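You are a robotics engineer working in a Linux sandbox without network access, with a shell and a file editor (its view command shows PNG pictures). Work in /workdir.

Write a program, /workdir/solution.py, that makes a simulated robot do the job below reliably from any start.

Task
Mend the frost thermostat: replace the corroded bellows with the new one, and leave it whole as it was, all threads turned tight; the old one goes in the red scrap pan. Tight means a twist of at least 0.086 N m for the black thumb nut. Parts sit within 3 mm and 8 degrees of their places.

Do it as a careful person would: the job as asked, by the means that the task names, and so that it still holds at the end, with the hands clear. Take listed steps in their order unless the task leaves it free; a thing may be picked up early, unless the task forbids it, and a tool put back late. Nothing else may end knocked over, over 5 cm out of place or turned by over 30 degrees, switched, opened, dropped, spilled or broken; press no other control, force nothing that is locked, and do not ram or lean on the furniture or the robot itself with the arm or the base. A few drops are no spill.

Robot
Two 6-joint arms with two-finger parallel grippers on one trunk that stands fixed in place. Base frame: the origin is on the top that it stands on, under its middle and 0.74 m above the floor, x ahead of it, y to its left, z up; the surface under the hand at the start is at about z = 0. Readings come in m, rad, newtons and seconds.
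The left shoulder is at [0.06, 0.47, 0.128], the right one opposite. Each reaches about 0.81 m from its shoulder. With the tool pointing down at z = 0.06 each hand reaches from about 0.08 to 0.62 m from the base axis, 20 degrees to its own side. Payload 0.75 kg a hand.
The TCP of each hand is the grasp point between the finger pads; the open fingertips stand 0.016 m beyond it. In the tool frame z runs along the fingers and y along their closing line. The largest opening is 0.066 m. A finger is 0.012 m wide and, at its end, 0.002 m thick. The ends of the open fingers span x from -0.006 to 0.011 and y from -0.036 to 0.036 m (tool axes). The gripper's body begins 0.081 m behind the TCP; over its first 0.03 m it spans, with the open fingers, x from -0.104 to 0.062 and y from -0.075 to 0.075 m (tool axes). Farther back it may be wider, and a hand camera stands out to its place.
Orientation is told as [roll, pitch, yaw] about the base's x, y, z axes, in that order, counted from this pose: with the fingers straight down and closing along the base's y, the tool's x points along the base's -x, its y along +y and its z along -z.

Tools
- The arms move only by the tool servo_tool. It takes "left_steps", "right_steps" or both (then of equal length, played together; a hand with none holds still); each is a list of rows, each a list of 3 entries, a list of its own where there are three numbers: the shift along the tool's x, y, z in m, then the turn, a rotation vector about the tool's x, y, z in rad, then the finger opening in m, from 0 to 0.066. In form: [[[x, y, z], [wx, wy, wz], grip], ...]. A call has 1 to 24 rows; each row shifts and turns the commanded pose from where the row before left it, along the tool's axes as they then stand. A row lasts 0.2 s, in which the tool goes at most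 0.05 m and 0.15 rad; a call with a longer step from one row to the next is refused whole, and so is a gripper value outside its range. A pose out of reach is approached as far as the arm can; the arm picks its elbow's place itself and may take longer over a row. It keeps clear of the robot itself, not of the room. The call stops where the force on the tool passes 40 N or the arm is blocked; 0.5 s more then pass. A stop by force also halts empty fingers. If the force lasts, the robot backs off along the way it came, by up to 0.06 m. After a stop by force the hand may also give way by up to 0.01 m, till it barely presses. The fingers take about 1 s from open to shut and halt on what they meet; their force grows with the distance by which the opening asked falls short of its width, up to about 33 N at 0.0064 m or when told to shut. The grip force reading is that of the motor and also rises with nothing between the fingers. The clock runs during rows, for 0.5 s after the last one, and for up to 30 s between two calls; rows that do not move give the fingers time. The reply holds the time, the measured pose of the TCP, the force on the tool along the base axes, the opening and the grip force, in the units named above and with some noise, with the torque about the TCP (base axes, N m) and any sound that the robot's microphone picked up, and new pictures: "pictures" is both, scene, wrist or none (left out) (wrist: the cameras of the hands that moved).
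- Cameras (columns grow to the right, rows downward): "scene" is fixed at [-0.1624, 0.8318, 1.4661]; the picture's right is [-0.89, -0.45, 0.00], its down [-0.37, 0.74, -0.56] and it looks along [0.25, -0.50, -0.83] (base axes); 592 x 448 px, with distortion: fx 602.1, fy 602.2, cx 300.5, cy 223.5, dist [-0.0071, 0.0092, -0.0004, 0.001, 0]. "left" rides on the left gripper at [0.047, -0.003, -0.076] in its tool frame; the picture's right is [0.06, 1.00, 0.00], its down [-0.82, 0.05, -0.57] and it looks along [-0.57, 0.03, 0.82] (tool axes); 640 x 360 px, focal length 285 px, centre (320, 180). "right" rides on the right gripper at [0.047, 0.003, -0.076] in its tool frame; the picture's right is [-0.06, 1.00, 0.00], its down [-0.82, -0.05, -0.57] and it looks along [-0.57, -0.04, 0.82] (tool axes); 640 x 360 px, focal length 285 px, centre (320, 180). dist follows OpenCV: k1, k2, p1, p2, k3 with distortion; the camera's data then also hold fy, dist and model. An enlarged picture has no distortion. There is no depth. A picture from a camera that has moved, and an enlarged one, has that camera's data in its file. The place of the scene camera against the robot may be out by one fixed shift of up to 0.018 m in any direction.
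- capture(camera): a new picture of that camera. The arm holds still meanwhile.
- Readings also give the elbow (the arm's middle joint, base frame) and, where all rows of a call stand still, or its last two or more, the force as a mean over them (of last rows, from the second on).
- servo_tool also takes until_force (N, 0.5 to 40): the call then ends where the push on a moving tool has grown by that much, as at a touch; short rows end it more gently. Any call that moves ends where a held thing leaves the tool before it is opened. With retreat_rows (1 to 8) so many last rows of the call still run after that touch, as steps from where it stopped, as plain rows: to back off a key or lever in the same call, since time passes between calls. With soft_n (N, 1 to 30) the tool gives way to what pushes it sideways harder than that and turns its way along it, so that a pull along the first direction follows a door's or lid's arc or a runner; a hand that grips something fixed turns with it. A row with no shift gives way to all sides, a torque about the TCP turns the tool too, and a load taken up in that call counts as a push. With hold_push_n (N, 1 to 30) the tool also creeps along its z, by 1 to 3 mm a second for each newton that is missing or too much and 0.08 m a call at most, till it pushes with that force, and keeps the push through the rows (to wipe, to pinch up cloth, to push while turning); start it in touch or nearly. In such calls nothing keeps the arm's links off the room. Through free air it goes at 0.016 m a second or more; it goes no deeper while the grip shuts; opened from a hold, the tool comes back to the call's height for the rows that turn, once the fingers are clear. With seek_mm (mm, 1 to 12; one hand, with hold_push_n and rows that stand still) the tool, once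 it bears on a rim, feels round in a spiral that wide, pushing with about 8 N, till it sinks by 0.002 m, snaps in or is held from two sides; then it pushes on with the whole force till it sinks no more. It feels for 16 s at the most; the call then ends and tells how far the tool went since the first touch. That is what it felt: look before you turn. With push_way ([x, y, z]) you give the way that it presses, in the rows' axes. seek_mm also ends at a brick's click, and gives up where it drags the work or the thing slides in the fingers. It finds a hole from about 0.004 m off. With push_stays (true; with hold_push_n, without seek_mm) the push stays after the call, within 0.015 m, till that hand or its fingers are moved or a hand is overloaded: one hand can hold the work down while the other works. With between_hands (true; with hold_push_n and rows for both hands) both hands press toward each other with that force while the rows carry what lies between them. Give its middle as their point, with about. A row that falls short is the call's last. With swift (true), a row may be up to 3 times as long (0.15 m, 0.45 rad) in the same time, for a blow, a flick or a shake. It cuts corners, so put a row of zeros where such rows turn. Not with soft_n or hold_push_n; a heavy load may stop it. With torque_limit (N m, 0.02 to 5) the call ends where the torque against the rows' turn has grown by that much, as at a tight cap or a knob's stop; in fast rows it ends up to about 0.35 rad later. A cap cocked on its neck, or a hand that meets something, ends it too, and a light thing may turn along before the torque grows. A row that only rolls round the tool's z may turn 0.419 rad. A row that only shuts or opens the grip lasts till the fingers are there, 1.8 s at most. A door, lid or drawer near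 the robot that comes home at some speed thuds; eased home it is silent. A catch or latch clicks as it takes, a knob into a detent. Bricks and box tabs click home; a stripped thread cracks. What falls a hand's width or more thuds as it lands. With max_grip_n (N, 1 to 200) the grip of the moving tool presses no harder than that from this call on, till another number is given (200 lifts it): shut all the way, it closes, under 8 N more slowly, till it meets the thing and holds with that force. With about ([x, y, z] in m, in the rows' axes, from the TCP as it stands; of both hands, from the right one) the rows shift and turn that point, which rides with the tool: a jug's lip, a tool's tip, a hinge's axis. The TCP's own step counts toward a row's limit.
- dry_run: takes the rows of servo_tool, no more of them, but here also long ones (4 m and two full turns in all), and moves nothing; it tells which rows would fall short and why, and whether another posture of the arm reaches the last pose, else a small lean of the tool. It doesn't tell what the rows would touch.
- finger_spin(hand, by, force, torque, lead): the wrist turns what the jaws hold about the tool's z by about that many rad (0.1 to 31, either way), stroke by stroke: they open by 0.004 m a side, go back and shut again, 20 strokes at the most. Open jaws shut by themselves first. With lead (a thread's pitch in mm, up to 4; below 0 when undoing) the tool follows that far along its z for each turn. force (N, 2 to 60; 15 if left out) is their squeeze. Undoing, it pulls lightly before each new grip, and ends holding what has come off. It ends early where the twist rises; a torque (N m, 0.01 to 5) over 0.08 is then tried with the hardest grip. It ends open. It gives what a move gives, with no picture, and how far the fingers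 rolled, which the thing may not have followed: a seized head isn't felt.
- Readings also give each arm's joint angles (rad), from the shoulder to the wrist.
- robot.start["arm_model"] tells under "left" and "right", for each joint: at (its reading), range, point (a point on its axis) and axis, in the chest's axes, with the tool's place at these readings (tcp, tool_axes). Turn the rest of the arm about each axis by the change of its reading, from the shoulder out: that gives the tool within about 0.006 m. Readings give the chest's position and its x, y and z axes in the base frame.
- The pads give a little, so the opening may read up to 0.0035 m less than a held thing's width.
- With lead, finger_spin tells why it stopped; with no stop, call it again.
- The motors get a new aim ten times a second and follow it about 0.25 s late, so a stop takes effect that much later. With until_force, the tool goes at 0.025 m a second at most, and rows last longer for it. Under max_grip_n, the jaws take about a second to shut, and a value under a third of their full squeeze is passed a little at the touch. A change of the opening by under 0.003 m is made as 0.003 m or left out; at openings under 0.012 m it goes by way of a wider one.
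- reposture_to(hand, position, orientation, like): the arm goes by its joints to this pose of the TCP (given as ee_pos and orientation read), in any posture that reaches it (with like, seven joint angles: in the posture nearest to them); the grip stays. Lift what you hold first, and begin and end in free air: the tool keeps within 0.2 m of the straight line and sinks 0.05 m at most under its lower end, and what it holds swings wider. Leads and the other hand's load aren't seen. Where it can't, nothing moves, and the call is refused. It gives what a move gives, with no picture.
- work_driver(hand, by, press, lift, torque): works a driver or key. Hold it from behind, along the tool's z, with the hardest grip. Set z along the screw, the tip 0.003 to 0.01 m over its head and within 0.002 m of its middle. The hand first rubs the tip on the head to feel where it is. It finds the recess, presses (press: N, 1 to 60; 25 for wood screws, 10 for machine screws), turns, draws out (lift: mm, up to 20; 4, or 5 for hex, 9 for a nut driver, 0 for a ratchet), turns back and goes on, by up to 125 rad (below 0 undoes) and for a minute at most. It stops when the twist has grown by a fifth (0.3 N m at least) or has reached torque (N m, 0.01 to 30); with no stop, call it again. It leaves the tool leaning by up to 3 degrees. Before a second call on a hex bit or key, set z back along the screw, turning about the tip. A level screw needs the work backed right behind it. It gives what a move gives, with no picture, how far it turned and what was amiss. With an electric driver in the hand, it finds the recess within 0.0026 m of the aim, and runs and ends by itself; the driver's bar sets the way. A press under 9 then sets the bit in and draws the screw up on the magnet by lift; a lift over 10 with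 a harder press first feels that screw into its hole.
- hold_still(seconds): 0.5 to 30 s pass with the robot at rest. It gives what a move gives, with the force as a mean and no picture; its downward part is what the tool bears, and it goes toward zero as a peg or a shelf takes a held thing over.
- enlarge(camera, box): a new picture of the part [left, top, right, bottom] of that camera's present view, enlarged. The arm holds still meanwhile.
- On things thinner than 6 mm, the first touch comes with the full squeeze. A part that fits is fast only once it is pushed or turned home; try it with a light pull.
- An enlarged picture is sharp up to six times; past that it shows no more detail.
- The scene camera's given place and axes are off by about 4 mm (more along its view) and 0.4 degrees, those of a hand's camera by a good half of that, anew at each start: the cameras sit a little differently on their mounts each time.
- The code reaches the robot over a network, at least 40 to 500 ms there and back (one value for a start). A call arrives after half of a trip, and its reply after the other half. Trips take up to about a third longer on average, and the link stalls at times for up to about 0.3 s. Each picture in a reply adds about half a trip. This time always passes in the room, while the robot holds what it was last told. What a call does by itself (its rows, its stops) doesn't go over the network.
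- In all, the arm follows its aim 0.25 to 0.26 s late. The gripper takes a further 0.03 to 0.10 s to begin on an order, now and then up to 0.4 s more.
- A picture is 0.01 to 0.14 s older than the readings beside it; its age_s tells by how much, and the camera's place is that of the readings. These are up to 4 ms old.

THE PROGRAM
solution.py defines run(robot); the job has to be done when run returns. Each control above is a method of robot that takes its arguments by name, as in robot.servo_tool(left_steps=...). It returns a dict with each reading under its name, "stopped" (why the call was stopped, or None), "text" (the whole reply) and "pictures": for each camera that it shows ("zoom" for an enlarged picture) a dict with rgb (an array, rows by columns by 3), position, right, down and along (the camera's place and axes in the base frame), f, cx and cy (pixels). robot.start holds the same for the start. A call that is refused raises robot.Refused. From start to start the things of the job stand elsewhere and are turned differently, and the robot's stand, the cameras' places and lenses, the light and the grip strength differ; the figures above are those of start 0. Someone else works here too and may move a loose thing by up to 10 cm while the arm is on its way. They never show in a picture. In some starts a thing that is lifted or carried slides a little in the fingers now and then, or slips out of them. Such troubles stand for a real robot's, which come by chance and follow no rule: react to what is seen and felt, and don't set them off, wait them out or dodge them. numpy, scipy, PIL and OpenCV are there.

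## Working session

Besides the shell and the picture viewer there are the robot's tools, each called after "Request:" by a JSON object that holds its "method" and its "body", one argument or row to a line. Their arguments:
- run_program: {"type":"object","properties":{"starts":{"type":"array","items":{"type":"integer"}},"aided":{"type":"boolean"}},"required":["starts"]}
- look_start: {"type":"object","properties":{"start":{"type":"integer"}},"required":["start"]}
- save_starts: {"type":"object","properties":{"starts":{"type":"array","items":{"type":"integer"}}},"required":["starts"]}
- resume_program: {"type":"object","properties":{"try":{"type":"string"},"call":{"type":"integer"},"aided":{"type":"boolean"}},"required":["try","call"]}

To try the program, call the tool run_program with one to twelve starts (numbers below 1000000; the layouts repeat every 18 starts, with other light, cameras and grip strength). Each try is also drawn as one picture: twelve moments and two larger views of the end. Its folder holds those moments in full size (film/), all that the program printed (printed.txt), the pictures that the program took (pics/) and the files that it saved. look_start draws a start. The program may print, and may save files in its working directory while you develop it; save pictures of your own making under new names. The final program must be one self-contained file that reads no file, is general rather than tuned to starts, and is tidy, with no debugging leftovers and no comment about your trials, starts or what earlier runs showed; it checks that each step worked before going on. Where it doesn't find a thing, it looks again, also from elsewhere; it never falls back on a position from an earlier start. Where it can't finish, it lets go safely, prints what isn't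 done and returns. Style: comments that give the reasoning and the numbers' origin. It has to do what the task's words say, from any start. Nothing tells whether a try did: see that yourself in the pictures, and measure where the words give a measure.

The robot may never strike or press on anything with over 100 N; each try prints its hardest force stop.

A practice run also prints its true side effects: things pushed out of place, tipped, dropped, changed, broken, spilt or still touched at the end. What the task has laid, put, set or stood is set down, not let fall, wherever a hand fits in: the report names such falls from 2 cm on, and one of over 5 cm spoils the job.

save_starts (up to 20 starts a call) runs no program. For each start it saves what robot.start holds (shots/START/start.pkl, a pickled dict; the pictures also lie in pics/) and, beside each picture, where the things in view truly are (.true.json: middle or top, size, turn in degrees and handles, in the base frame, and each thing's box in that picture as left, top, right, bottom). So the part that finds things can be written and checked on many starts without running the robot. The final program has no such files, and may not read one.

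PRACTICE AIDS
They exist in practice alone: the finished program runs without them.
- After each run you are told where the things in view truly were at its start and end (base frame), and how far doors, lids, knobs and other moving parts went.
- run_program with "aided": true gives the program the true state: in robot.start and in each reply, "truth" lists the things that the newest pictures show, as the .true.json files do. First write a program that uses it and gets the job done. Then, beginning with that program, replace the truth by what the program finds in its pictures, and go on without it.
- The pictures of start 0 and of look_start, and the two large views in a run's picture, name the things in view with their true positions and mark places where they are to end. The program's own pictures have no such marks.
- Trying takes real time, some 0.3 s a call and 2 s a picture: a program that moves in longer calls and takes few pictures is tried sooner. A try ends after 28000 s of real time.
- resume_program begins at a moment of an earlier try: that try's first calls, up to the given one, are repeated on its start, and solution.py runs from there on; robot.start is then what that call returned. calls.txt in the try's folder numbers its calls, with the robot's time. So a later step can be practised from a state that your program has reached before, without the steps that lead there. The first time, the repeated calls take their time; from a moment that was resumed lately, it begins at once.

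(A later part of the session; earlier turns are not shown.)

```bash
cd /workdir && cat src/50_skills.py
```

```text
# ---------------------------------------------------------------- looking, taking and putting

class Lost(Trouble):
    """A thing is not where it was thought to be."""

    def __init__(self, thing):
        super().__init__("the %s is not where it was" % thing.name)
        self.thing = thing


class Worker(Planner):
    landmark = None      # a thing whose many edges help any picture that shows it

    def load(self, arm):
        return next((thing for thing in self.all_things if thing.parent is arm), None)

    def stand(self, thing, doubt, height=0.0):
        """Take a thing to stand upright under where it was last known."""
        self.put(thing, None, flat(*thing.T[:2, 3], yaw_of(thing.T), height), STANDING + doubt)

    def check_hold(self, arm):
        thing = self.load(arm)
        if thing and arm.width < thing.grip.width - 4 * MM:
            self.stand(thing, spread(20, 0, 0, 20))
            raise Lost(thing)

    def travel(self, arm, angles, opening=None):
        if angles is None:
            raise Trouble("the %s arm cannot reach that far" % arm.name)
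        arm.opening = arm.opening if opening is None else opening
        for _ in range(3):
            stopped = arm.stride(*self.route(arm, angles), speed=0.12 if self.load(arm) else 0.2, dwell=2)
            self.check_hold(arm)
            if not stopped:
                if np.abs(arm.q - angles).max() < 3 * DEG:
                    return
                arm.resync()
        raise Trouble("the %s arm is held up on its way" % arm.name)

    def retire(self, arm):
        if arm.opening > 0 and np.abs(arm.q - arm.rest).max() > 4 * DEG:
            self.travel(arm, arm.rest)

    def rise(self, arm, mm, speed=0.03):
        start = arm.T
        arm.stride(*[arm.angles_for(raised(start, part)) for part in np.linspace(0, mm, 2 + int(abs(mm) / 25))[1:]], speed=speed, dwell=2)
        self.check_hold(arm)

    def play_of(self, thing):
        A = adjoint(inv(thing.local) @ PADS)
        return A @ PLAY @ A.T

    def look(self, arm, thing, zoom_on=None):
        """Look at a thing with all that it is part of, and at what the hand holds."""
        picture, root, load = self.picture(arm.camera, zoom_on), thing.root, self.load(arm)
        for other in self.things:
            if other.parent is None and other.loose:
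                self.loosen(other, spread(0.3, 0, 0, 0.3))
        if load:
            self.loosen(load, 0.2 * self.play_of(load))
            self.confirm(picture, load, 40 * self.play_of(load))
        if root is not self.landmark:
            self.observe(picture, self.family(self.landmark), 0.65)
        if root is not arm and not self.confirm(picture, root, spread(6, 0, 0, 5)):
            raise Lost(root)
        return picture

    def confirm(self, picture, thing, slack):
        """Does the picture fit with the thing being where it was thought to be, or within slack of that?"""
        if self.observe(picture, self.family(thing), unseen=0.8)[-1] > 0.6:
            return True
        self.loosen(thing, slack)
        return self.observe(picture, self.family(thing), unseen=0.8)[-1] > 0.6

    def bring_camera(self, point, distance, arms):
        """Move the empty hand that can do so best to where it sees a point. Returns that arm, if there is one."""
        views = [(cost, arm, T) for arm in arms if arm.opening > 0 for cost, T in self.viewpoints(arm, point, distance)[:1]]
        if not views:
            return None
        _, arm, T = min(views, key=lambda view: view[0])
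        self.retire(arm.other)
        self.travel(arm, arm.reach(T), OPEN)
        return arm

    def search(self, thing, centre, radius, height=0.0):
        """Look for a thing from where the cameras are, and then from other places."""
        def cameras():
            yield min((arm.camera for arm in self.arms), key=lambda camera: norm(camera.T[:2, 3] - centre))
            for ring in (0, 0.6 * radius):
                for bearing in np.arange(0, 2 * np.pi, np.pi / 3) if ring else (0,):
                    arm = self.bring_camera(np.r_[centre + ring * np.array([np.cos(bearing), np.sin(bearing)]), 0], 0.26, self.arms)
                    if arm:
                        yield arm.camera
                yield self.scene
        for camera in cameras():
            if self.locate(thing, [self.picture(camera)], centre, radius, height):
                return
        raise Trouble("the %s is not to be found" % thing.name)

    def hover(self, arm, thing, G, grip):
        """Bring the open hand over the place where it will hold a thing."""
        self.retire(arm.other)
        for _ in range(4):
            self.travel(arm, arm.reach(raised(thing.T @ G, grip.rise)), grip.opening)
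            self.look(arm, thing)
            off = gap(arm.T, raised(thing.T @ G, grip.rise))
            print("   hover", off[:3] / MM, off[3:] / DEG, arm.ease / DEG)  # DEV
            if norm(off[:3]) < 6 * MM and norm(off[3:]) < 3 * DEG:
                return

    def reach_round(self, arm, thing, G, grip):
        self.hover(arm, thing, G, grip)
        arm.settle(raised(thing.T @ G, grip.rise), 1.2, 2)
        arm.stride(*[arm.angles_for(raised(thing.T @ G, mm)) for mm in (grip.rise / 2, 2)], speed=0.04)
        arm.settle(thing.T @ G, 0.8, 3, free=False)

    def shut_on(self, arm, thing, grip):
        arm.hold = grip
        arm.grip(0, max_grip_n=grip.force)
        self.loosen(thing.root, spread(0.7, 0, 0, 1))
        if abs(arm.width - grip.width) > 3 * MM:
            raise Lost(thing.root)

    def leave(self, arm):
        """Open the hand and draw it up and off."""
        arm.opening = arm.hold.opening
        arm.push([0, 0, 0])
        self.rise(arm, arm.hold.rise, 0.06)

    def take(self, arm, thing):
        """From now on the thing rides with the hand; the fingers have centred it and set it square between them."""
        held = inv(arm.T) @ thing.T
        closing = held[1, :3]
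        square = closing * [1, 1, 0] / norm(closing[:2]) if thing.is_round else np.round(closing)
        held[:3, :3], held[1, 3] = held[:3, :3] @ rot(np.cross(square, closing)), 0
        self.put(thing, arm, held, RIGID)
        self.loosen(thing, 2 * self.play_of(thing))

    def pick(self, thing, goals=None):
        """Lift a thing in the way that suits it best, and suits one of the goals too if that can be."""
        ways = self.holds(thing, thing.grip)
        if not ways:
            raise Trouble("no hand can get at the %s" % thing.name)
        best = (np.inf, *ways[0][1:])
        for cost, arm, G in ways if goals else ():
            if cost < best[0] - 0.3:
                best = min(best, (cost + self.best_goal(arm, thing, G, goals)[0], arm, G), key=lambda way: way[0])
        _, arm, G = best
        self.reach_round(arm, thing, G, thing.grip)
        self.shut_on(arm, thing, thing.grip)
        height = 15 if thing.parent is None else thing.clear
        self.take(arm, thing)
        self.rise(arm, height)

    def fetch(self, thing, goal):
        """Get a thing into a hand that can take it to the goal. Returns that arm, and the goal as it is best turned."""
        goals = self.turns(thing, goal)
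        for _ in range(3):
            if thing.parent not in self.arms:
                self.pick(thing, goals)
            arm = thing.parent
            cost, goal = self.best_goal(arm, thing, inv(thing.local), goals)
            if cost < np.inf:
                return arm, goal
            self.park(arm, goal[:2, 3])      # for the other hand, or for another hold
        raise Trouble("no hand can take the %s to its place" % thing.name)

    def sink(self, arm, goal, start, deepest, step=2.0):
        """Lower the held thing from start mm above a goal until it is borne. Returns how many mm above the goal that is."""
        thing = self.load(arm)
        for height in np.arange(start, deepest - 0.1, -step):
            arm.nudge(raised(goal @ inv(thing.local), height), free=False)
            self.check_hold(arm)
            above = (thing.T - goal)[2, 3] / MM
            print("     sink", height, above, arm.force[2], gap(thing.T, goal)[:2] / MM)  # DEV
            if above - height > 2.5:
                break
        return above

    def set_down(self, arm, goal):
        """Stand the held thing on the table or in a tray."""
        thing = self.load(arm)
        self.travel(arm, arm.reach(raised(goal @ inv(thing.local), 18)))
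        self.look(arm, thing)
        arm.stride(arm.angles_for(raised(goal @ inv(thing.local), 5)), speed=0.04)
        self.sink(arm, goal, 1, -12, 2.5)
        self.stand(thing, spread(2, 1, 0, 2), goal[2, 3])
        self.leave(arm)
        self.look(arm, thing)

    def turns(self, thing, goal):
        return [goal @ flat(0, 0, turn * DEG) for turn in (range(0, 360, 30) if thing.is_round else (0,))]

    def parking(self, arm, thing, G, near):
        """A free spot close by where this hand can put the thing down."""
        best = (np.inf, None)
        for spot in self.free_spots(thing, near):
            distance = norm(spot[:2, 3] - near) / 0.04
            if distance > best[0] - 0.3:
                break
            if norm(arm.kin.to_wrist(raised(spot @ G, thing.grip.rise))) < STRETCH:
                cost, goal = self.best_goal(arm, thing, G, self.turns(thing, spot)[::3])
                best = min(best, (cost + distance, goal), key=lambda way: way[0])
        if best[0] == np.inf:
            raise Trouble("there is no room to put down the %s" % thing.name)
        return best[1]

    def attempt(self, step):
        """Do a step. Where it goes wrong, let go of what is fixed, find what is lost and take it up from there."""
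        for tries_left in range(5, -1, -1):
            try:
                return step()
            except Trouble as trouble:
                print("   TROUBLE", trouble)  # DEV
                for arm in sorted(self.arms, key=lambda arm: -arm.T[2, 3]):
                    if arm.opening == 0 and not self.load(arm):
                        self.leave(arm)
                if not tries_left:
                    raise
                if isinstance(trouble, Lost):
                    self.search(trouble.thing, trouble.thing.T[:2, 3], 0.14, max(trouble.thing.T[2, 3], 0))

    def park(self, arm, near):
        thing = self.load(arm)
        self.set_down(arm, self.parking(arm, thing, inv(thing.local), near))
```

```bash
cd /workdir && cat src/60_job.py; cat dev/hook.py dev/r1.py dev/mk.sh dev/show.sh dev/kin.py
```

```text
# ---------------------------------------------------------------- the job

TURN = 2 * np.pi
SPINDLE_GRIP = Grip(4.6, 28.3, 25, 200, tilts=(0, 15, 30, 45, -15, -30))


class Job(Worker):
    def __init__(self, robot):
        self.plate = self.landmark = Thing("thermostat", PLATE, look_alike=180)
        self.old = Thing("corroded bellows", OLD_BELLOWS, Grip(36.8, 7, 45, 15), clear=42, is_round=True)
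        self.new = Thing("new bellows", NEW_BELLOWS, self.old.grip, clear=42, is_round=True)
        self.bridge = Thing("bridge", BRIDGE, Grip(23.2, 8.5, 35, 200, (90, 270), (0, 12, 24, -12)), clear=24)
        self.nuts = [Thing("thumb nut", NUT, Grip(14.6, 1.0, 30, 200, tilts=(0,), pad=0), clear=16, is_round=True) for _ in STUDS]
        self.cover = Thing("cover", COVER, Grip(55.3, 25, 62, 200, (0, 180), (0, 15, 30, 45, -15, -30), (6, -6, 18, -18, 30, 42)), clear=66)
        self.knob = Thing("knob", KNOB, Grip(31, 5, 30, 200, tilts=(0, 12, 24, 36, 46, -12, -24)), clear=20, is_round=True)
        self.tray, self.pan = Thing("spares tray", SPARES_TRAY, margin=4, look_alike=90), Thing("scrap pan", SCRAP_PAN, margin=4, look_alike=90)
        self.leaflet, card = Thing("leaflet", PROP, margin=15), Thing("card", CARD, margin=15)
        foot, post = Thing("post's foot", POST_FOOT, margin=10), Thing("post", POST, margin=10)
        self.homes = {self.old: shift(AXIS, 0, 11), self.bridge: shift(AXIS, 0, 33), self.cover: shift(0, 0, 10), self.knob: shift(AXIS, 0, 58)}
        self.homes.update({nut: shift(x, 0, 41) for nut, x in zip(self.nuts, STUDS)})
        super().__init__(robot, [self.plate, *self.homes, self.new, self.tray, self.pan, self.leaflet, card, foot, post])
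        for part, home in self.homes.items():
            self.put(part, self.plate, home, FITTED)
        self.homes[self.new] = self.homes[self.old]
        self.turns_up = {nut: 0.0 for nut in self.nuts}
        self.put(card, self.leaflet, CARD_PLACE, RIGID)
        self.put(foot, None, np.eye(4), RIGID)
        self.put(post, foot, POST_PLACE, RIGID)
        foot.loose = False

    @property
    def middle(self):
        return self.plate.T[:2, 3]

    # ---- finding the things

    def survey(self):
        for arm in self.arms:
            # Back along its own length the arm meets nothing, wherever the things stand.
            arm.stride(np.r_[arm.q[0], arm.rest[1:5], arm.q[5]], arm.rest, speed=0.15)
        wanted, scene, evidence = (self.plate, self.tray, self.pan), self.picture(self.scene), 0
        for station in range(len(self.arms[0].lookouts)):
            for arm in self.arms if station else ():
                arm.stride(arm.lookouts[station])
            pictures = [scene] + [self.picture(arm.camera) for arm in self.arms]
            for thing in wanted:
                if thing.local is not None or self.locate(thing, pictures[station > 0:], np.array([0.15, 0]), 0.55):
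                    for picture in pictures[station > 0:]:
                        self.observe(picture, self.family(thing), 0.72)
            evidence = self.find_leaflet(pictures, evidence)
            if all(thing.local is not None for thing in wanted):
                break
        for thing in wanted:
            if thing.local is None:
                self.search(thing, np.array([0.2, 0]), 0.35)

    def find_leaflet(self, pictures, evidence):
        def faces_robot(places):
            return np.cos(np.arctan2(places[:, 1], places[:, 0] - 0.1) - places[:, 2] - np.pi / 2) > 0.6

        fit, T = self.candidates(self.leaflet, pictures, np.array([0.15, 0]), 0.7, allowed=faces_robot)[0]
        if fit > max(evidence, 0.4):
            self.put(self.leaflet, None, T, STANDING + spread(15, 0, 0, 3))
            for picture in pictures:
                self.observe(picture, self.family(self.leaflet))
        return max(fit, evidence)

    def inspect(self):
        """See the things from close by. Views from unlike sides show how each camera and each joint is off."""
        for arm in self.arms:
            self.retire(arm.other)
            seen = []

            def novelty(T):
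                return min((norm(gap(S, T)[3:]) + 3 * norm((S - T)[:3, 2]) for S in seen), default=0)

            for _ in range(3):
                views = self.viewpoints(arm, apply(self.plate.T, [0, 0, 0.05]), 0.19)
                if views:
                    seen.append(min(views, key=lambda view: view[0] - novelty(view[1]))[1])
                    self.travel(arm, arm.reach(seen[-1]), OPEN)
                    self.look(arm, self.plate)
        self.bring_camera(self.tray.T[:3, 3], 0.24, self.arms)
        self.search(self.new, self.tray.T[:2, 3], 0.08, TRAY_FLOOR * MM)

    # ---- push fits

    def hold_cover_and(self, thing, grip):
        """One hand on the cover and the other on a part above it. Returns the arms in that order."""
        first, H, G = self.two_holds(self.cover, thing, grip)
        for arm, part, hold, its_grip in ((first, self.cover, H, self.cover.grip), (first.other, thing, G, grip)):
            self.reach_round(arm, part, hold, its_grip)
            self.shut_on(arm, part, its_grip)
        return first, first.other

    def pull_off(self, arm, thing):
        """The thermostat stands loose, so the other hand presses down a little harder than this one pulls."""
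        holder = arm.other
        self.take(arm, thing)
        angles, holder_angles, start, arm.heard = arm.q, holder.q, (arm.T - holder.T)[2, 3], []
        for force in range(6, 27, 4):        # friction adds some 7 N to the reading, and at 40 N the robot stops
            stopped = holder.push([0, 0, -min(force + 4, 25)], holder_angles) or arm.push([0, 0, force], angles)
            print("   pull", force, arm.force, holder.force, ((arm.T - holder.T)[2, 3] - start) / MM, arm.width, holder.width)  # DEV
            free = "pop" in str(arm.heard) or (arm.T - holder.T)[2, 3] - start > 2.5 * MM
            if free or stopped:
                break
        arm.push([0, 0, 0])
        holder.push([0, 0, 0])
        if free:
            return
        self.put(thing, self.plate, self.homes[thing], FITTED)
        raise Trouble("the %s does not come off" % thing.name)

    def take_off_knob(self):
        if self.knob.parent is self.plate:
            holder, arm = self.hold_cover_and(self.knob, self.knob.grip)
            self.pull_off(arm, self.knob)
            self.rise(arm, self.knob.clear)
        self.lay_aside(self.knob)
        for arm in self.arms:
            if arm.opening == 0:
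                self.leave(arm)

    def take_off_cover(self):
        if self.cover.parent is self.plate:
            arm, holder = self.hold_cover_and(self.bridge, SPINDLE_GRIP)
            self.pull_off(arm, self.cover)
            self.leave(holder)
            self.retire(holder)
            self.rise(arm, self.cover.clear - (self.cover.T - self.plate.T @ self.homes[self.cover])[2, 3] / MM)
        self.lay_aside(self.cover)

    def lay_aside(self, thing):
        if thing.parent is self.plate:
            self.pick(thing)
        if thing.parent in self.arms:
            self.park(thing.parent, thing.T[:2, 3])

    # ---- threads

    def nut_hold(self, arm, nut, T, roll):
        """The hand's pose on a nut at T when the last joint is at roll."""
        q = arm.kin.solve(T @ nut.grip.poses[0][1])
        return inv(T) @ arm.kin.forward(np.r_[q[:5], arm.kin.roll_sign * roll + arm.offset[5]])

    def strokes(self, nut, T, arms):
        """The arm that can best turn a nut at T, and between which angles of its last joint."""
        ways = []
        for arm in arms:
            cost, G = min(((self.strain(arm, T @ G, nut.grip.opening, nut.grip.rise), G) for _, G in nut.grip.poses), key=lambda way: way[0])
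            low, high = self.roll_range(arm, T @ G, nut.grip.opening)
            ways.append((cost + 6 / (high - low + 1e-9), arm, low, high))
        cost, arm, low, high = min(ways, key=lambda way: way[0])
        if cost > 20:
            raise Trouble("there is no room to turn the %s" % nut.name)
        return arm, low, high

    def wind(self, nut, turns):
        self.turns_up[nut] += turns
        self.put(nut, self.plate, raised(self.homes[nut], max(self.turns_up[nut], 0) * PITCH / MM), FITTED)

    def regrip(self, arm, nut, roll):
        """Open the fingers, roll back, and shut them on the nut again with the hand over its axis."""
        arm.opening = 0.025
        arm.push([0, 0, 0])
        arm.roll(roll - arm.kin.roll_sign * arm.aim[5], 0.4)
        self.loosen(self.plate, spread(1, 0, 0, 2))
        self.look(arm, nut)
        arm.settle(nut.T @ self.nut_hold(arm, nut, nut.T, arm.kin.roll_sign * arm.q[5]), 0.6, 2, free=False)
        self.shut_on(arm, nut, nut.grip)

    def comes_free(self, arm, nut):
        """Lift the nut a little and see whether the thermostat stays behind."""
        arm.push([0, 0, 0])
        self.look(arm, nut)
        start, before, standing = arm.T, inv(self.plate.T) @ arm.T, self.plate.T
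        self.take(arm, nut)
        arm.settle(raised(start, 5), 1, 3, free=False)
        self.loosen(self.plate, spread(1, 3, 2, 1))
        seen = self.confirm(self.picture(arm.camera), self.plate, spread(3, 3, 3, 3))
        parted = (inv(self.plate.T) @ arm.T - before)[2, 3]
        print("   lift", seen, parted / MM, (arm.T - start)[2, 3] / MM)  # DEV
        self.stand(self.plate, spread(2, 0, 0, 2))
        if seen and parted > 0.6 * (arm.T - start)[2, 3]:
            return True
        self.put(nut, self.plate, inv(standing) @ start @ nut.local, FITTED)
        arm.settle(start, 1, 3, free=False)
        return False

    def unscrew(self, nut):
        if nut.parent is self.plate:
            arm, low, high = self.strokes(nut, nut.T, self.arms)
            self.hover(arm, nut, self.nut_hold(arm, nut, nut.T, max(low, high - np.pi)), nut.grip)
            self.reach_round(arm, nut, self.nut_hold(arm, nut, nut.T, high), nut.grip)
            self.shut_on(arm, nut, nut.grip)
            for stroke in range(int(10 * TURN / (high - low))):
                arm.push([0, 0, -15 if self.turns_up[nut] < 0.4 else -6])
                arm.roll(low - high, 0.35)
                print("   stroke %.2f" % self.turns_up[nut], arm.force, arm.torque, (inv(nut.T) @ arm.T)[:3, 3] / MM, arm.width)  # DEV
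                self.wind(nut, (high - low) / TURN)
                if self.turns_up[nut] > 5.6 and self.comes_free(arm, nut):
                    break
                self.regrip(arm, nut, high)
            else:
                raise Trouble("the %s does not come off" % nut.name)
            self.rise(arm, 8)
        self.lay_aside(nut)

    # ---- the bellows

    def scrap_old(self):
        arm, goal = self.fetch(self.old, self.pan.T @ shift(z=TRAY_FLOOR))
        in_pan = inv(self.pan.T) @ goal
        self.travel(arm, arm.reach(raised(goal @ inv(self.old.local), 45)))
        self.look(arm, self.pan)
        self.set_down(arm, self.pan.T @ in_pan)

    # ---- putting it together

    def align(self, arm, thing, home, height):
        """Hold a part so many mm above its place on the plate, going by pictures that show both."""
        def target():
            return raised(self.plate.T @ home @ inv(thing.local), height)

        # The part hides much of the plate, so look first from further back; the cover has to go aside too.
        self.retire(arm.other)
        frame = flat(0, 0, yaw_of(target()))
        for back, side in ((30, 1), (30, -1), (0, 1), (0, -1), (0, 0)):
            angles = arm.reach(pose(None, apply(frame, [back * MM, side * 0.062 * (thing is self.cover), 10 * MM])) @ target())
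            if angles is not None and self.gaps(arm, [angles], arm.width, True).min() > 0:
                break
        self.travel(arm, angles)
        self.look(arm, self.plate)
        self.travel(arm, arm.reach(target()))
        for _ in range(4):
            self.look(arm, self.plate)
            off = gap(arm.T, target())
            print("   align", off[:3] / MM, off[3:] / DEG)  # DEV
            arm.settle(target(), 0.4)
            if norm(off[:2]) < 1.5 * MM:
                return

    def fit(self, thing):
        """Lower a part into its place. Returns the arm, which still holds it."""
        arm, goal = self.fetch(thing, self.plate.T @ self.homes[thing])
        home = inv(self.plate.T) @ goal
        self.align(arm, thing, home, thing.clear - 5)
        above = self.sink(arm, self.plate.T @ home, thing.clear - 7, -6)
        print("   above", above)  # DEV
        return arm, home

    def seat(self, thing):
        arm, home = self.fit(thing)
        self.put(thing, self.plate, home, FITTED)
        self.leave(arm)
        self.look(arm, thing)

    def steps(self):
        return [("find the things", self.survey), ("see them from close by", self.inspect),
                ("take off the knob", self.take_off_knob), ("take off the cover", self.take_off_cover),
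                ("undo one nut", lambda: self.unscrew(self.nuts[0])), ("undo the other nut", lambda: self.unscrew(self.nuts[1])),
                ("take off the bridge", lambda: self.lay_aside(self.bridge)), ("put the old bellows in the pan", self.scrap_old),
                ("seat the new bellows", lambda: self.seat(self.new)), ("put the bridge back", lambda: self.seat(self.bridge))]


def run(robot):
    job = Job(robot)
    for what, step in job.steps():
        step()


# ================================================================ DEV HOOKS
import pickle, time, sys, traceback
np.set_printoptions(precision=2, suppress=True, linewidth=200)
import builtins
DEVLOG = [None]


def print(*a, **k):
    a = [F(x, 2 if np.abs(x).max() < 1 else 1) if isinstance(x, (np.ndarray, float, np.floating)) else x for x in a]
    builtins.print(*a, file=DEVLOG[0] or sys.stdout, flush=True)


def F(v, n=1):
    return ",".join("%.*f" % (n, x) for x in np.ravel(v))


TRUE_NAMES = {"thermostat": "thermostat wall plate", "cover": "vented cover", "knob": "temperature knob", "bridge": "switch bridge"}


class Spy:
    def __init__(self, robot):
        self.robot, self.start, self.Refused, self.n, self.truth, self.t = robot, robot.start, robot.Refused, 0, [], 0

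    def __getattr__(self, name):
        def call(**kw):
            r = getattr(self.robot, name)(**kw)
            self.n += 1; self.reply = r
            self.t = r.get("t", self.t)
            if r.get("truth"): self.truth = r["truth"]
            if r.get("pictures"): self.last = r
            if r.get("stopped") or "heard" in r["text"] or name in ("reposture_to", "finger_spin") or "seek_mm" in kw:
                print("   [%d]" % self.n, name, r.get("stopped"), "|", " | ".join(l for l in r["text"].split("\n") if not l.startswith(("left", "right", "chest", "t:")))[:400])
            return r
        return call


def state_of(job):
    for arm in job.arms: arm.hold_of = next((i for i, t in enumerate(job.all_things) if t.grip is arm.hold), -1) if arm.hold else None
    ix = lambda n: None if n is None else job.nodes.index(n)
    return dict(P=job.P.copy(), nodes=[{k: getattr(n, k) for k in ("aim", "ease", "ease_doubt", "offset", "opening", "seen_at", "q", "width", "hold_of")} if n in job.arms
                                       else (ix(n.parent), n.local) for n in job.nodes], notes=getattr(job, "notes", {}), turns=[job.turns_up[n] for n in job.nuts])


def restore(job, d):
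    job.P = d["P"].copy(); job.notes = d["notes"]; job.turns_up = dict(zip(job.nuts, d.get("turns", (0, 0))))
    for n, s in zip(job.nodes, d["nodes"]):
        if n in job.arms:
            n.__dict__.update(s); i = s.get("hold_of")
            n.hold = None if i is None else SPINDLE_GRIP if i < 0 else job.all_things[i].grip
        else: n.parent, n.local = None if s[0] is None else job.nodes[s[0]], s[1]


def mark(job, name):
    print("MARK", name, "call", job.robot.n, "t", job.robot.t)
    pickle.dump(dict(state_of(job), call=job.robot.n), open("state_%s.pkl" % name, "wb"))


def true_of(job, thing):
    name = TRUE_NAMES.get(thing.name, thing.name)
    c = [t for t in job.robot.truth if "centre" in t and (t["name"].endswith(name) or name == "thumb nut" and "nut" in t["name"])]
    return min(c, key=lambda t: norm(np.array(t["centre"][:2]) - thing.T[:2, 3])) if c else None


def tl(job):
    print("   truth", [(t["name"].split()[-1], [round(c * 1000) for c in t["centre"]], t["yaw"], t.get("tilt")) for t in job.robot.truth if t["name"] not in ("leaflet", "scrap pan", "red scrap pan", "spares tray")])


_picture, _observe, _COUNT = World.picture, World.observe, [0]


def picture_(self, camera, zoom_on=None):
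    p = _picture(self, camera, zoom_on)
    _COUNT[0] += 1
    p.number = _COUNT[0]
    p.canvas = cv2.resize(p.rgb, None, fx=1.5, fy=1.5, interpolation=cv2.INTER_CUBIC)[..., ::-1].copy()
    cv2.drawContours(p.canvas, cv2.findContours(cv2.resize(p.hidden, None, fx=1.5, fy=1.5), cv2.RETR_LIST, cv2.CHAIN_APPROX_SIMPLE)[0], -1, (255, 128, 0), 1)
    p.path = "v_%03d_%s.jpg" % (p.number, camera.name)
    cv2.imwrite(p.path, p.canvas)
    data = dict(list(self.robot.last["pictures"].values())[0]); data["rgb"] = cv2.imencode(".png", data["rgb"])[1]
    with open("log.pkl", "ab") as f:
        pickle.dump(dict(number=p.number, call=self.robot.n, camera=camera.name, data=data, state=state_of(self), truth=self.robot.truth, zoom=zoom_on is not None), f)
    return p


def observe_(self, picture, group, need=0.6, unseen=0.3):
    before = inv(picture.camera.T) @ group[0].T
    picture.last = None
    shares = _observe(self, picture, group, need, unseen)
    if need < 1 and picture.last is not None:
        thing, ok = group[0], shares[-1] >= need
        t = true_of(self, thing)
        d = inv(before) @ inv(picture.camera.T) @ thing.T
        e = "" if t is None else "e %s %.0f" % (F((thing.T[:3, 3] - np.r_[t["centre"][:2], t["foot_top_z"][0]]) * 1000, 0), wrap(yaw_of(thing.T) - t["yaw"] * DEG) / DEG)
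        arm = picture.camera.parent
        if ok or need < 0.61:
            print("  p%d c%d %s %s%s %.2f n=%d d=%s %.1f %s" % (picture.number, self.robot.n, picture.camera.name[0], thing.name.split()[-1][:6], "" if ok else " FAIL", shares[-1], len(picture.last[1]),
                  F(d[:3, 3] * 1000), norm(rotvec(d[:3, :3])) / DEG, e))
            at = np.vstack([f[1] for f in picture.last[0]])
            for a, w in zip(at, picture.last[2]):
                cv2.circle(picture.canvas, tuple(int(v) for v in ((a + .5) * 1.5 - .5) * 16), 12, (0, 0, 255) if not ok else (255, 0, 255) if w > .45 else (0, 200, 255), -1, cv2.LINE_AA, 4)
            cv2.imwrite(picture.path, picture.canvas)
    return shares


World.picture, World.observe = picture_, observe_


def begin(robot, resume=None):
    spy = Spy(robot)
    if resume is None:
        return Job(spy)
    run_dir, name = resume
    d = pickle.load(open("/workdir/runs/%s/state_%s.pkl" % (run_dir, name), "rb"))
    spy.start = pickle.load(open("/workdir/runs/%s/start.pkl" % run_dir, "rb"))
    job = Job(spy)
    restore(job, d)
    spy.n = d["call"]
    r = spy.hold_still(seconds=0.5)
    for arm in job.arms: arm.read(r)
    return job


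def run(robot):
    DEVLOG[0] = open("dev.txt", "w")
    job = begin(robot, RESUME)
    pickle.dump(job.robot.start, open("start.pkl", "wb"))
    t0 = time.time()
    steps = job.steps()
    try:
        for i, (what, step) in enumerate(steps):
            if FIRST <= i < LAST:
                mark(job, str(i)); print("STEP", i, what, "real %.0f" % (time.time() - t0))
                job.attempt(step)
        mark(job, str(min(LAST, len(steps))))
        extra(job)
    except Exception:
        print(traceback.format_exc()); builtins.print("EXC", traceback.format_exc().strip().split("\n")[-1])
    print("END calls", job.robot.n, "pictures", _COUNT[0], "real %.0f" % (time.time() - t0))


RESUME, FIRST, LAST = None, 0, 99


def extra(job):
    pass
RESUME, FIRST, LAST = ("037_start13", "3"), 3, 9
def extra(job):
    arm, home = job.fit(job.bridge)
    job.notes["home"] = home
    mark(job, "b")
    job.look(arm, job.plate); tl(job)
# usage: sh dev/mk.sh [extra file]   (dev build with hooks)
cd /workdir; cat src/*.py dev/hook.py $1 > solution.py; python3 -m py_compile solution.py
# usage: sh dev/show.sh run [grep -v pattern]
cut -c1-${W:-150} /workdir/runs/$1*/dev.txt | grep -v "^  File\|^    [a-z~^(]\|^  *[~^]*$\|^MARK" | grep -v "${2:-zzzz}"
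# kinematic dry run of the whole plan on the true layouts: python3 dev/kin.py 0 1 2 ...
import pickle,sys,os,time,traceback,glob
sys.path.insert(0,'/workdir/dev');from lay import layout
exec(''.join(open(f).read() for f in sorted(glob.glob('/workdir/src/*.py'))).replace("print(\"  ","(lambda *a:0)(\"  "))
np.set_printoptions(precision=2,suppress=True,linewidth=200)
class R:
    Refused=Exception
def play(self,steps,end,**k):
    self.aim=end;self.q=end-SAG;self.calls=getattr(self,'calls',0)+1;self.time+=.5+.2*len(steps)
    if self.opening>0:self.width=self.opening
Arm.play=play;Arm.learn_ease=lambda *a:None
def stride(self,*t,**k):
    self.calls=getattr(self,'calls',0)+1;self.q=t[-1];self.aim=self.q+SAG
    assert (np.abs(self.q-self.kin.limits.mean(1))<np.ptp(self.kin.limits,axis=1)/2).all(),self.q
    if self.opening>0:self.width=self.opening
Arm.stride=stride;Arm.push=lambda *a,**k:None
def shut_on(self,arm,thing,grip): arm.opening=0;arm.width=grip.width;arm.hold=grip
Job.shut_on=shut_on;Job.look=lambda *a,**k:None;Job.search=lambda *a,**k:None
Job.pull_off=lambda self,arm,thing:self.take(arm,thing)
def comes_free(self,arm,nut): self.take(arm,nut);self.rise(arm,5);return True
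Job.comes_free=comes_free
def sink(self,arm,goal,*a,**k): arm.stride(arm.angles_for(goal@inv(self.load(arm).local)));return 0
Job.sink=sink
LOG=[]
def wrapm(name,fmt):
    f=getattr(Job,name)
    def g(self,*a,**k):
        r=f(self,*a,**k);LOG.append(fmt(self,r,*a));return r
    setattr(Job,name,g)
tilt=lambda T:np.arccos(np.clip(-T[2,2],-1,1))/DEG
wrapm('two_holds',lambda s,r,lo,up,g:'%s%s x%.0f t%.0f/%.0f'%(up.name[0],r[0].name[0].upper(),r[1][0,3]/MM,tilt(r[1]),tilt(r[2])))
wrapm('strokes',lambda s,r,*a:'n%s%.0f'%(r[0].name[0].upper(),(r[2]-r[1])/DEG))
wrapm('parking',lambda s,r,arm,th,G,near:'P%s%s%.0f'%(th.name[0],arm.name[0].upper(),norm(r[:2,3]-near)/MM))
wrapm('fetch',lambda s,r,th,g:'F%s%s t%.0f'%(th.name[0],r[0].name[0].upper(),tilt(r[0].T)))
exec(open('/workdir/dev/kin_extra.py').read())
for s in map(int,sys.argv[1:]):
    r=R();r.start=pickle.load(open(f'/workdir/shots/{s}/start.pkl','rb'));d=layout(s)
    if s%18!=10: d.update(layout(s%18+18))
    else: d['spares tray']=dict(centre=[-.006,.287],yaw=-57)
    job=Job(r);LOG.clear();t0=time.time()
    if 'new bellows' not in d: d['new bellows']=d.get('spares tray',dict(centre=[.2,-.25],yaw=0))
    if 'spares tray' not in d: d['spares tray']=d['new bellows']
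    if 'scrap pan' not in d: d['scrap pan']=dict(centre=d['red scrap pan']['top'],yaw=d['red scrap pan']['yaw'])
    for th,n in ((job.plate,'vented cover'),(job.tray,'spares tray'),(job.pan,'scrap pan'),(job.leaflet,'leaflet'),(job.new,'new bellows')):
        if n in d: job.put(th,None,flat(*d[n]['centre'][:2],d[n]['yaw']*DEG)@shift(y=-30 if n=='leaflet' else 0,z=4 if th is job.new else 0),STANDING)
    for a in job.arms: a.stride(a.rest)
    try:
        for what,step in job.steps()[1:]: step()
    except Exception as e:
        LOG.append('!! %s: %s'%(what,e if isinstance(e,Trouble) else traceback.format_exc()))
    print(s,'%.0fs'%(time.time()-t0),' | '.join(LOG),flush=True)
```

```bash
cd /workdir && ls runs | tail -8; W=170 sh dev/show.sh 039 | tail -90
```

```text
033_start53
034_start13
035_start13
036_start31
036_start57
037_start13
038_start13
039_start13
STEP 3 take off the cover real 0
  p1 c74 r thermo 0.97 n=117 d=0.2,-1.7,0.1 0.3 e 2,1,-0 -0
   hover -3.6,-0.6,-0.4 -0.14,0.02,0.53 0.2,-1.3,-0.0,0.3,-0.1,0.1
  p2 c80 l thermo 0.96 n=57 d=0.5,-0.4,0.2 0.2 e 2,-0,-0 0
   hover -0.4,0.7,-5.4 0.51,0.48,-0.00 0.3,-1.5,-0.3,0.5,0.1,-0.1
   [87] servo_tool None | heard: pop
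   pull 6 -2.6,-3.2,-12.9 1.5,-8.2,17.2 2.6 0.06 0.00
  p3 c97 r cover 0.84 n=81 d=0.2,0.2,-3.0 1.8 e -0,-0,5 1
  p3 c97 r thermo 0.76 n=83 d=-2.7,-0.7,-1.2 0.5 e 3,-1,-0 0
     sink 1.0 2.5 3.7 -0.51,-0.80
     sink -1.5 2.3 5.2 -0.55,-0.78
  p4 c103 r cover 0.89 n=119 d=2.2,1.3,-0.3 0.6 e 2,-1,-0 -0
STEP 4 undo one nut real 98
  p5 c105 r thermo 0.96 n=272 d=-0.7,-0.8,-0.6 0.2 e 3,-0,-0 -0
   hover -2.9,3.0,-0.7 0.00,-0.03,0.49 0.5,-1.6,-0.4,0.0,-0.2,0.0
  p6 c108 r thermo 0.90 n=398 d=-0.1,0.3,0.2 0.3 e 3,-0,-0 -0
   hover -0.8,-4.2,-3.6 -0.57,0.47,-0.35 0.1,-1.7,0.5,0.4,-0.1,-0.1
   stroke 0.00 2.1,2.0,20.7 -0.15,-0.02,-0.06 0.3,-0.1,18.8 0.01
  p7 c120 r thermo 0.90 n=366 d=0.6,-0.2,-0.2 0.5 e 3,-0,-0 0
   stroke 0.91 2.3,0.7,10.3 -0.03,0.11,-0.09 0.4,-0.8,18.0 0.01
  p8 c128 r thermo 0.85 n=369 d=0.7,-1.2,-0.1 0.6 e 3,-1,-0 -0
   stroke 1.82 0.9,1.2,11.5 -0.15,-0.02,-0.02 0.1,-0.6,17.5 0.01
  p9 c136 r thermo 0.87 n=356 d=0.4,-1.9,-0.1 1.0 e 3,-1,-0 -0
   stroke 2.73 1.8,1.3,8.5 0.02,-0.08,-0.04 -0.1,-0.3,17.4 0.01
  p10 c144 r thermo 0.89 n=350 d=-0.2,-1.1,-0.1 0.6 e 2,-2,-0 0
   stroke 3.63 3.7,5.5,9.5 0.13,-0.13,-0.03 -0.2,-1.1,18.8 0.01
  p11 c152 r thermo 0.91 n=352 d=-0.1,-1.3,-0.1 0.8 e 3,-1,-0 0
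   stroke 4.54 2.0,4.5,11.6 -0.35,0.09,-0.06 -0.2,-1.6,18.7 0.01
  p12 c160 r thermo 0.84 n=354 d=0.1,-2.4,-0.1 1.2 e 3,-1,-0 -1
   stroke 5.45 2.7,4.4,11.1 -0.20,0.10,-0.04 -1.1,-1.9,18.6 0.01
  p13 c167 r thermo 0.64 n=228 d=-0.2,-2.3,-0.0 3.1 e 4,-1,-0 0
  p14 c170 r thermo 0.66 n=203 d=0.7,-1.1,3.1 1.2 e 4,-1,3 0
   lift True 2.2 4.9
  p15 c175 r thermo 0.88 n=317 d=-1.7,-0.2,-0.0 1.6 e 2,-1,-0 -0
   stroke 6.36 0.3,-0.7,10.1 -0.07,0.07,-0.34 0.1,-3.1,16.5 0.01
  p16 c182 r thermo FAIL 0.12 n=262 d=0.0,0.0,0.0 0.0 e 36,-3,-0 57
  p16 c182 r thermo FAIL 0.19 n=263 d=0.0,0.0,0.0 0.0 e 36,-3,-0 57
   TROUBLE the thermostat is not where it was
  p17 c185 r thermo 0.93 n=526 d=0.1,2.1,0.2 4.0 e 3,-1,0 -0
  p18 c187 r thermo 0.92 n=255 d=-0.0,0.6,-0.2 0.3 e 3,-1,0 -0
   hover -1.3,-0.9,-0.7 -0.12,-0.27,-0.38 0.0,-1.7,0.4,0.5,-0.7,-0.3
  p19 c190 r thermo 0.87 n=331 d=-0.1,-0.4,-0.2 0.1 e 3,-0,0 -0
   hover 0.37,0.44,-0.23 -0.53,0.30,-0.13 -0.1,-1.2,-0.3,0.6,0.1,-0.3
   stroke 7.27 0.4,0.8,11.4 0.05,-0.07,-0.31 1.4,-0.3,17.7 0.01
  p20 c197 r thermo FAIL 0.07 n=344 d=0.0,0.0,0.0 0.0 e 16,-17,0 41
  p20 c197 r thermo FAIL 0.09 n=342 d=0.0,0.0,0.0 0.0 e 16,-17,0 41
   TROUBLE the thermostat is not where it was
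  p21 c200 r thermo FAIL 0.35 n=218 d=0.0,-0.0,-0.0 0.0 e 4,-1,0 0
  p22 c203 r thermo 0.94 n=381 d=0.2,-0.0,-0.4 3.0 e 2,0,0 0
  p23 c205 r thermo 0.92 n=442 d=-0.9,-0.3,0.1 0.1 e 3,1,0 0
   hover 0.97,-0.05,0.40 -0.07,-0.10,0.45 0.1,-1.2,-0.4,0.3,-0.2,-0.5
  p24 c208 r thermo 0.85 n=335 d=-0.1,0.1,0.1 0.1 e 3,1,0 -0
   hover -0.9,-1.3,-3.1 -0.17,0.22,0.00 -0.0,-1.2,0.4,0.5,-0.8,-0.6
   stroke 8.18 0.6,2.6,12.1 0.06,0.13,-0.38 2.7,-0.8,17.9 0.01
  p25 c216 r thermo FAIL 0.14 n=215 d=0.0,0.0,0.0 0.0 e 3,-22,0 45
  p25 c216 r thermo FAIL 0.12 n=251 d=0.0,0.0,0.0 0.0 e 3,-22,0 45
   TROUBLE the thermostat is not where it was
  p26 c219 r thermo 0.82 n=425 d=1.9,0.7,0.3 0.6 e 3,1,0 0
  p27 c221 r thermo 0.85 n=291 d=0.0,-0.3,-0.3 0.8 e 3,-0,-0 -1
   hover 0.1,-0.6,-1.5 0.4,-0.3,-1.1 -0.2,-1.2,0.0,0.5,-0.7,-0.3
  p28 c224 r thermo 0.90 n=458 d=0.4,0.1,-0.1 0.6 e 2,0,-0 -0
   hover -1.5,-0.5,0.5 -0.35,0.17,0.89 -0.1,-1.3,-0.1,0.6,-0.2,-0.5
   stroke 9.09 0.4,-0.9,11.2 0.10,0.11,-0.35 2.0,0.1,18.0 0.01
  p29 c232 r thermo FAIL 0.15 n=348 d=0.0,0.0,0.0 0.0 e -13,-14,-0 43
  p29 c232 r thermo FAIL 0.15 n=383 d=0.0,0.0,0.0 0.0 e -13,-14,-0 43
   TROUBLE the thermostat is not where it was
  p30 c235 r thermo 0.88 n=398 d=-0.2,0.7,-0.5 1.8 e 2,1,-0 -1
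  p31 c237 r thermo 0.81 n=345 d=-0.1,-0.5,0.2 0.1 e 2,1,-0 -1
   hover 0.1,0.5,-1.7 0.05,-0.06,0.33 -0.2,-1.3,0.2,0.6,-0.9,-0.7
  p32 c240 r thermo 0.93 n=261 d=0.1,-0.2,0.1 0.2 e 2,1,-0 -1
   hover -0.6,-0.5,2.8 -0.28,-0.18,-0.82 -0.0,-1.6,-0.2,0.1,-0.2,-0.1
   stroke 9.99 -0.5,-0.9,8.7 0.35,-0.08,-0.24 0.4,0.3,17.7 0.01
  p33 c249 r thermo FAIL 0.06 n=384 d=0.0,0.0,0.0 0.0 e -19,4,-0 44
  p33 c249 r thermo FAIL 0.11 n=331 d=0.0,0.0,0.0 0.0 e -19,4,-0 44
   TROUBLE the thermostat is not where it was
  p35 c255 r thermo 0.85 n=344 d=-0.5,-0.7,-0.2 1.6 e 1,0,-0 -0
  p36 c257 r thermo 0.78 n=357 d=0.8,-1.3,0.4 0.2 e 2,-1,0 -0
   hover 1.6,0.8,-0.2 -0.37,-0.11,0.02 -0.2,-1.2,-0.5,0.4,-0.1,-0.5
  p37 c260 r thermo 0.90 n=272 d=-0.1,0.0,-0.0 0.1 e 2,-0,0 -0
   hover -2.0,-0.1,-1.4 0.07,-0.06,-0.44 0.1,-1.5,0.1,0.5,-0.7,-0.0
   stroke 10.90 0.8,1.8,12.9 -0.11,0.03,-0.28 -0.1,-0.8,17.0 0.01
  p38 c270 r thermo FAIL 0.10 n=231 d=0.0,-0.0,0.0 0.0 e -12,19,0 45
  p38 c270 r thermo FAIL 0.12 n=223 d=0.0,-0.0,0.0 0.0 e -12,19,0 45
   TROUBLE the thermostat is not where it was
Traceback (most recent call last):
<run_path>.Lost: the thermostat is not where it was

END calls 272 pictures 38 real 436
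```

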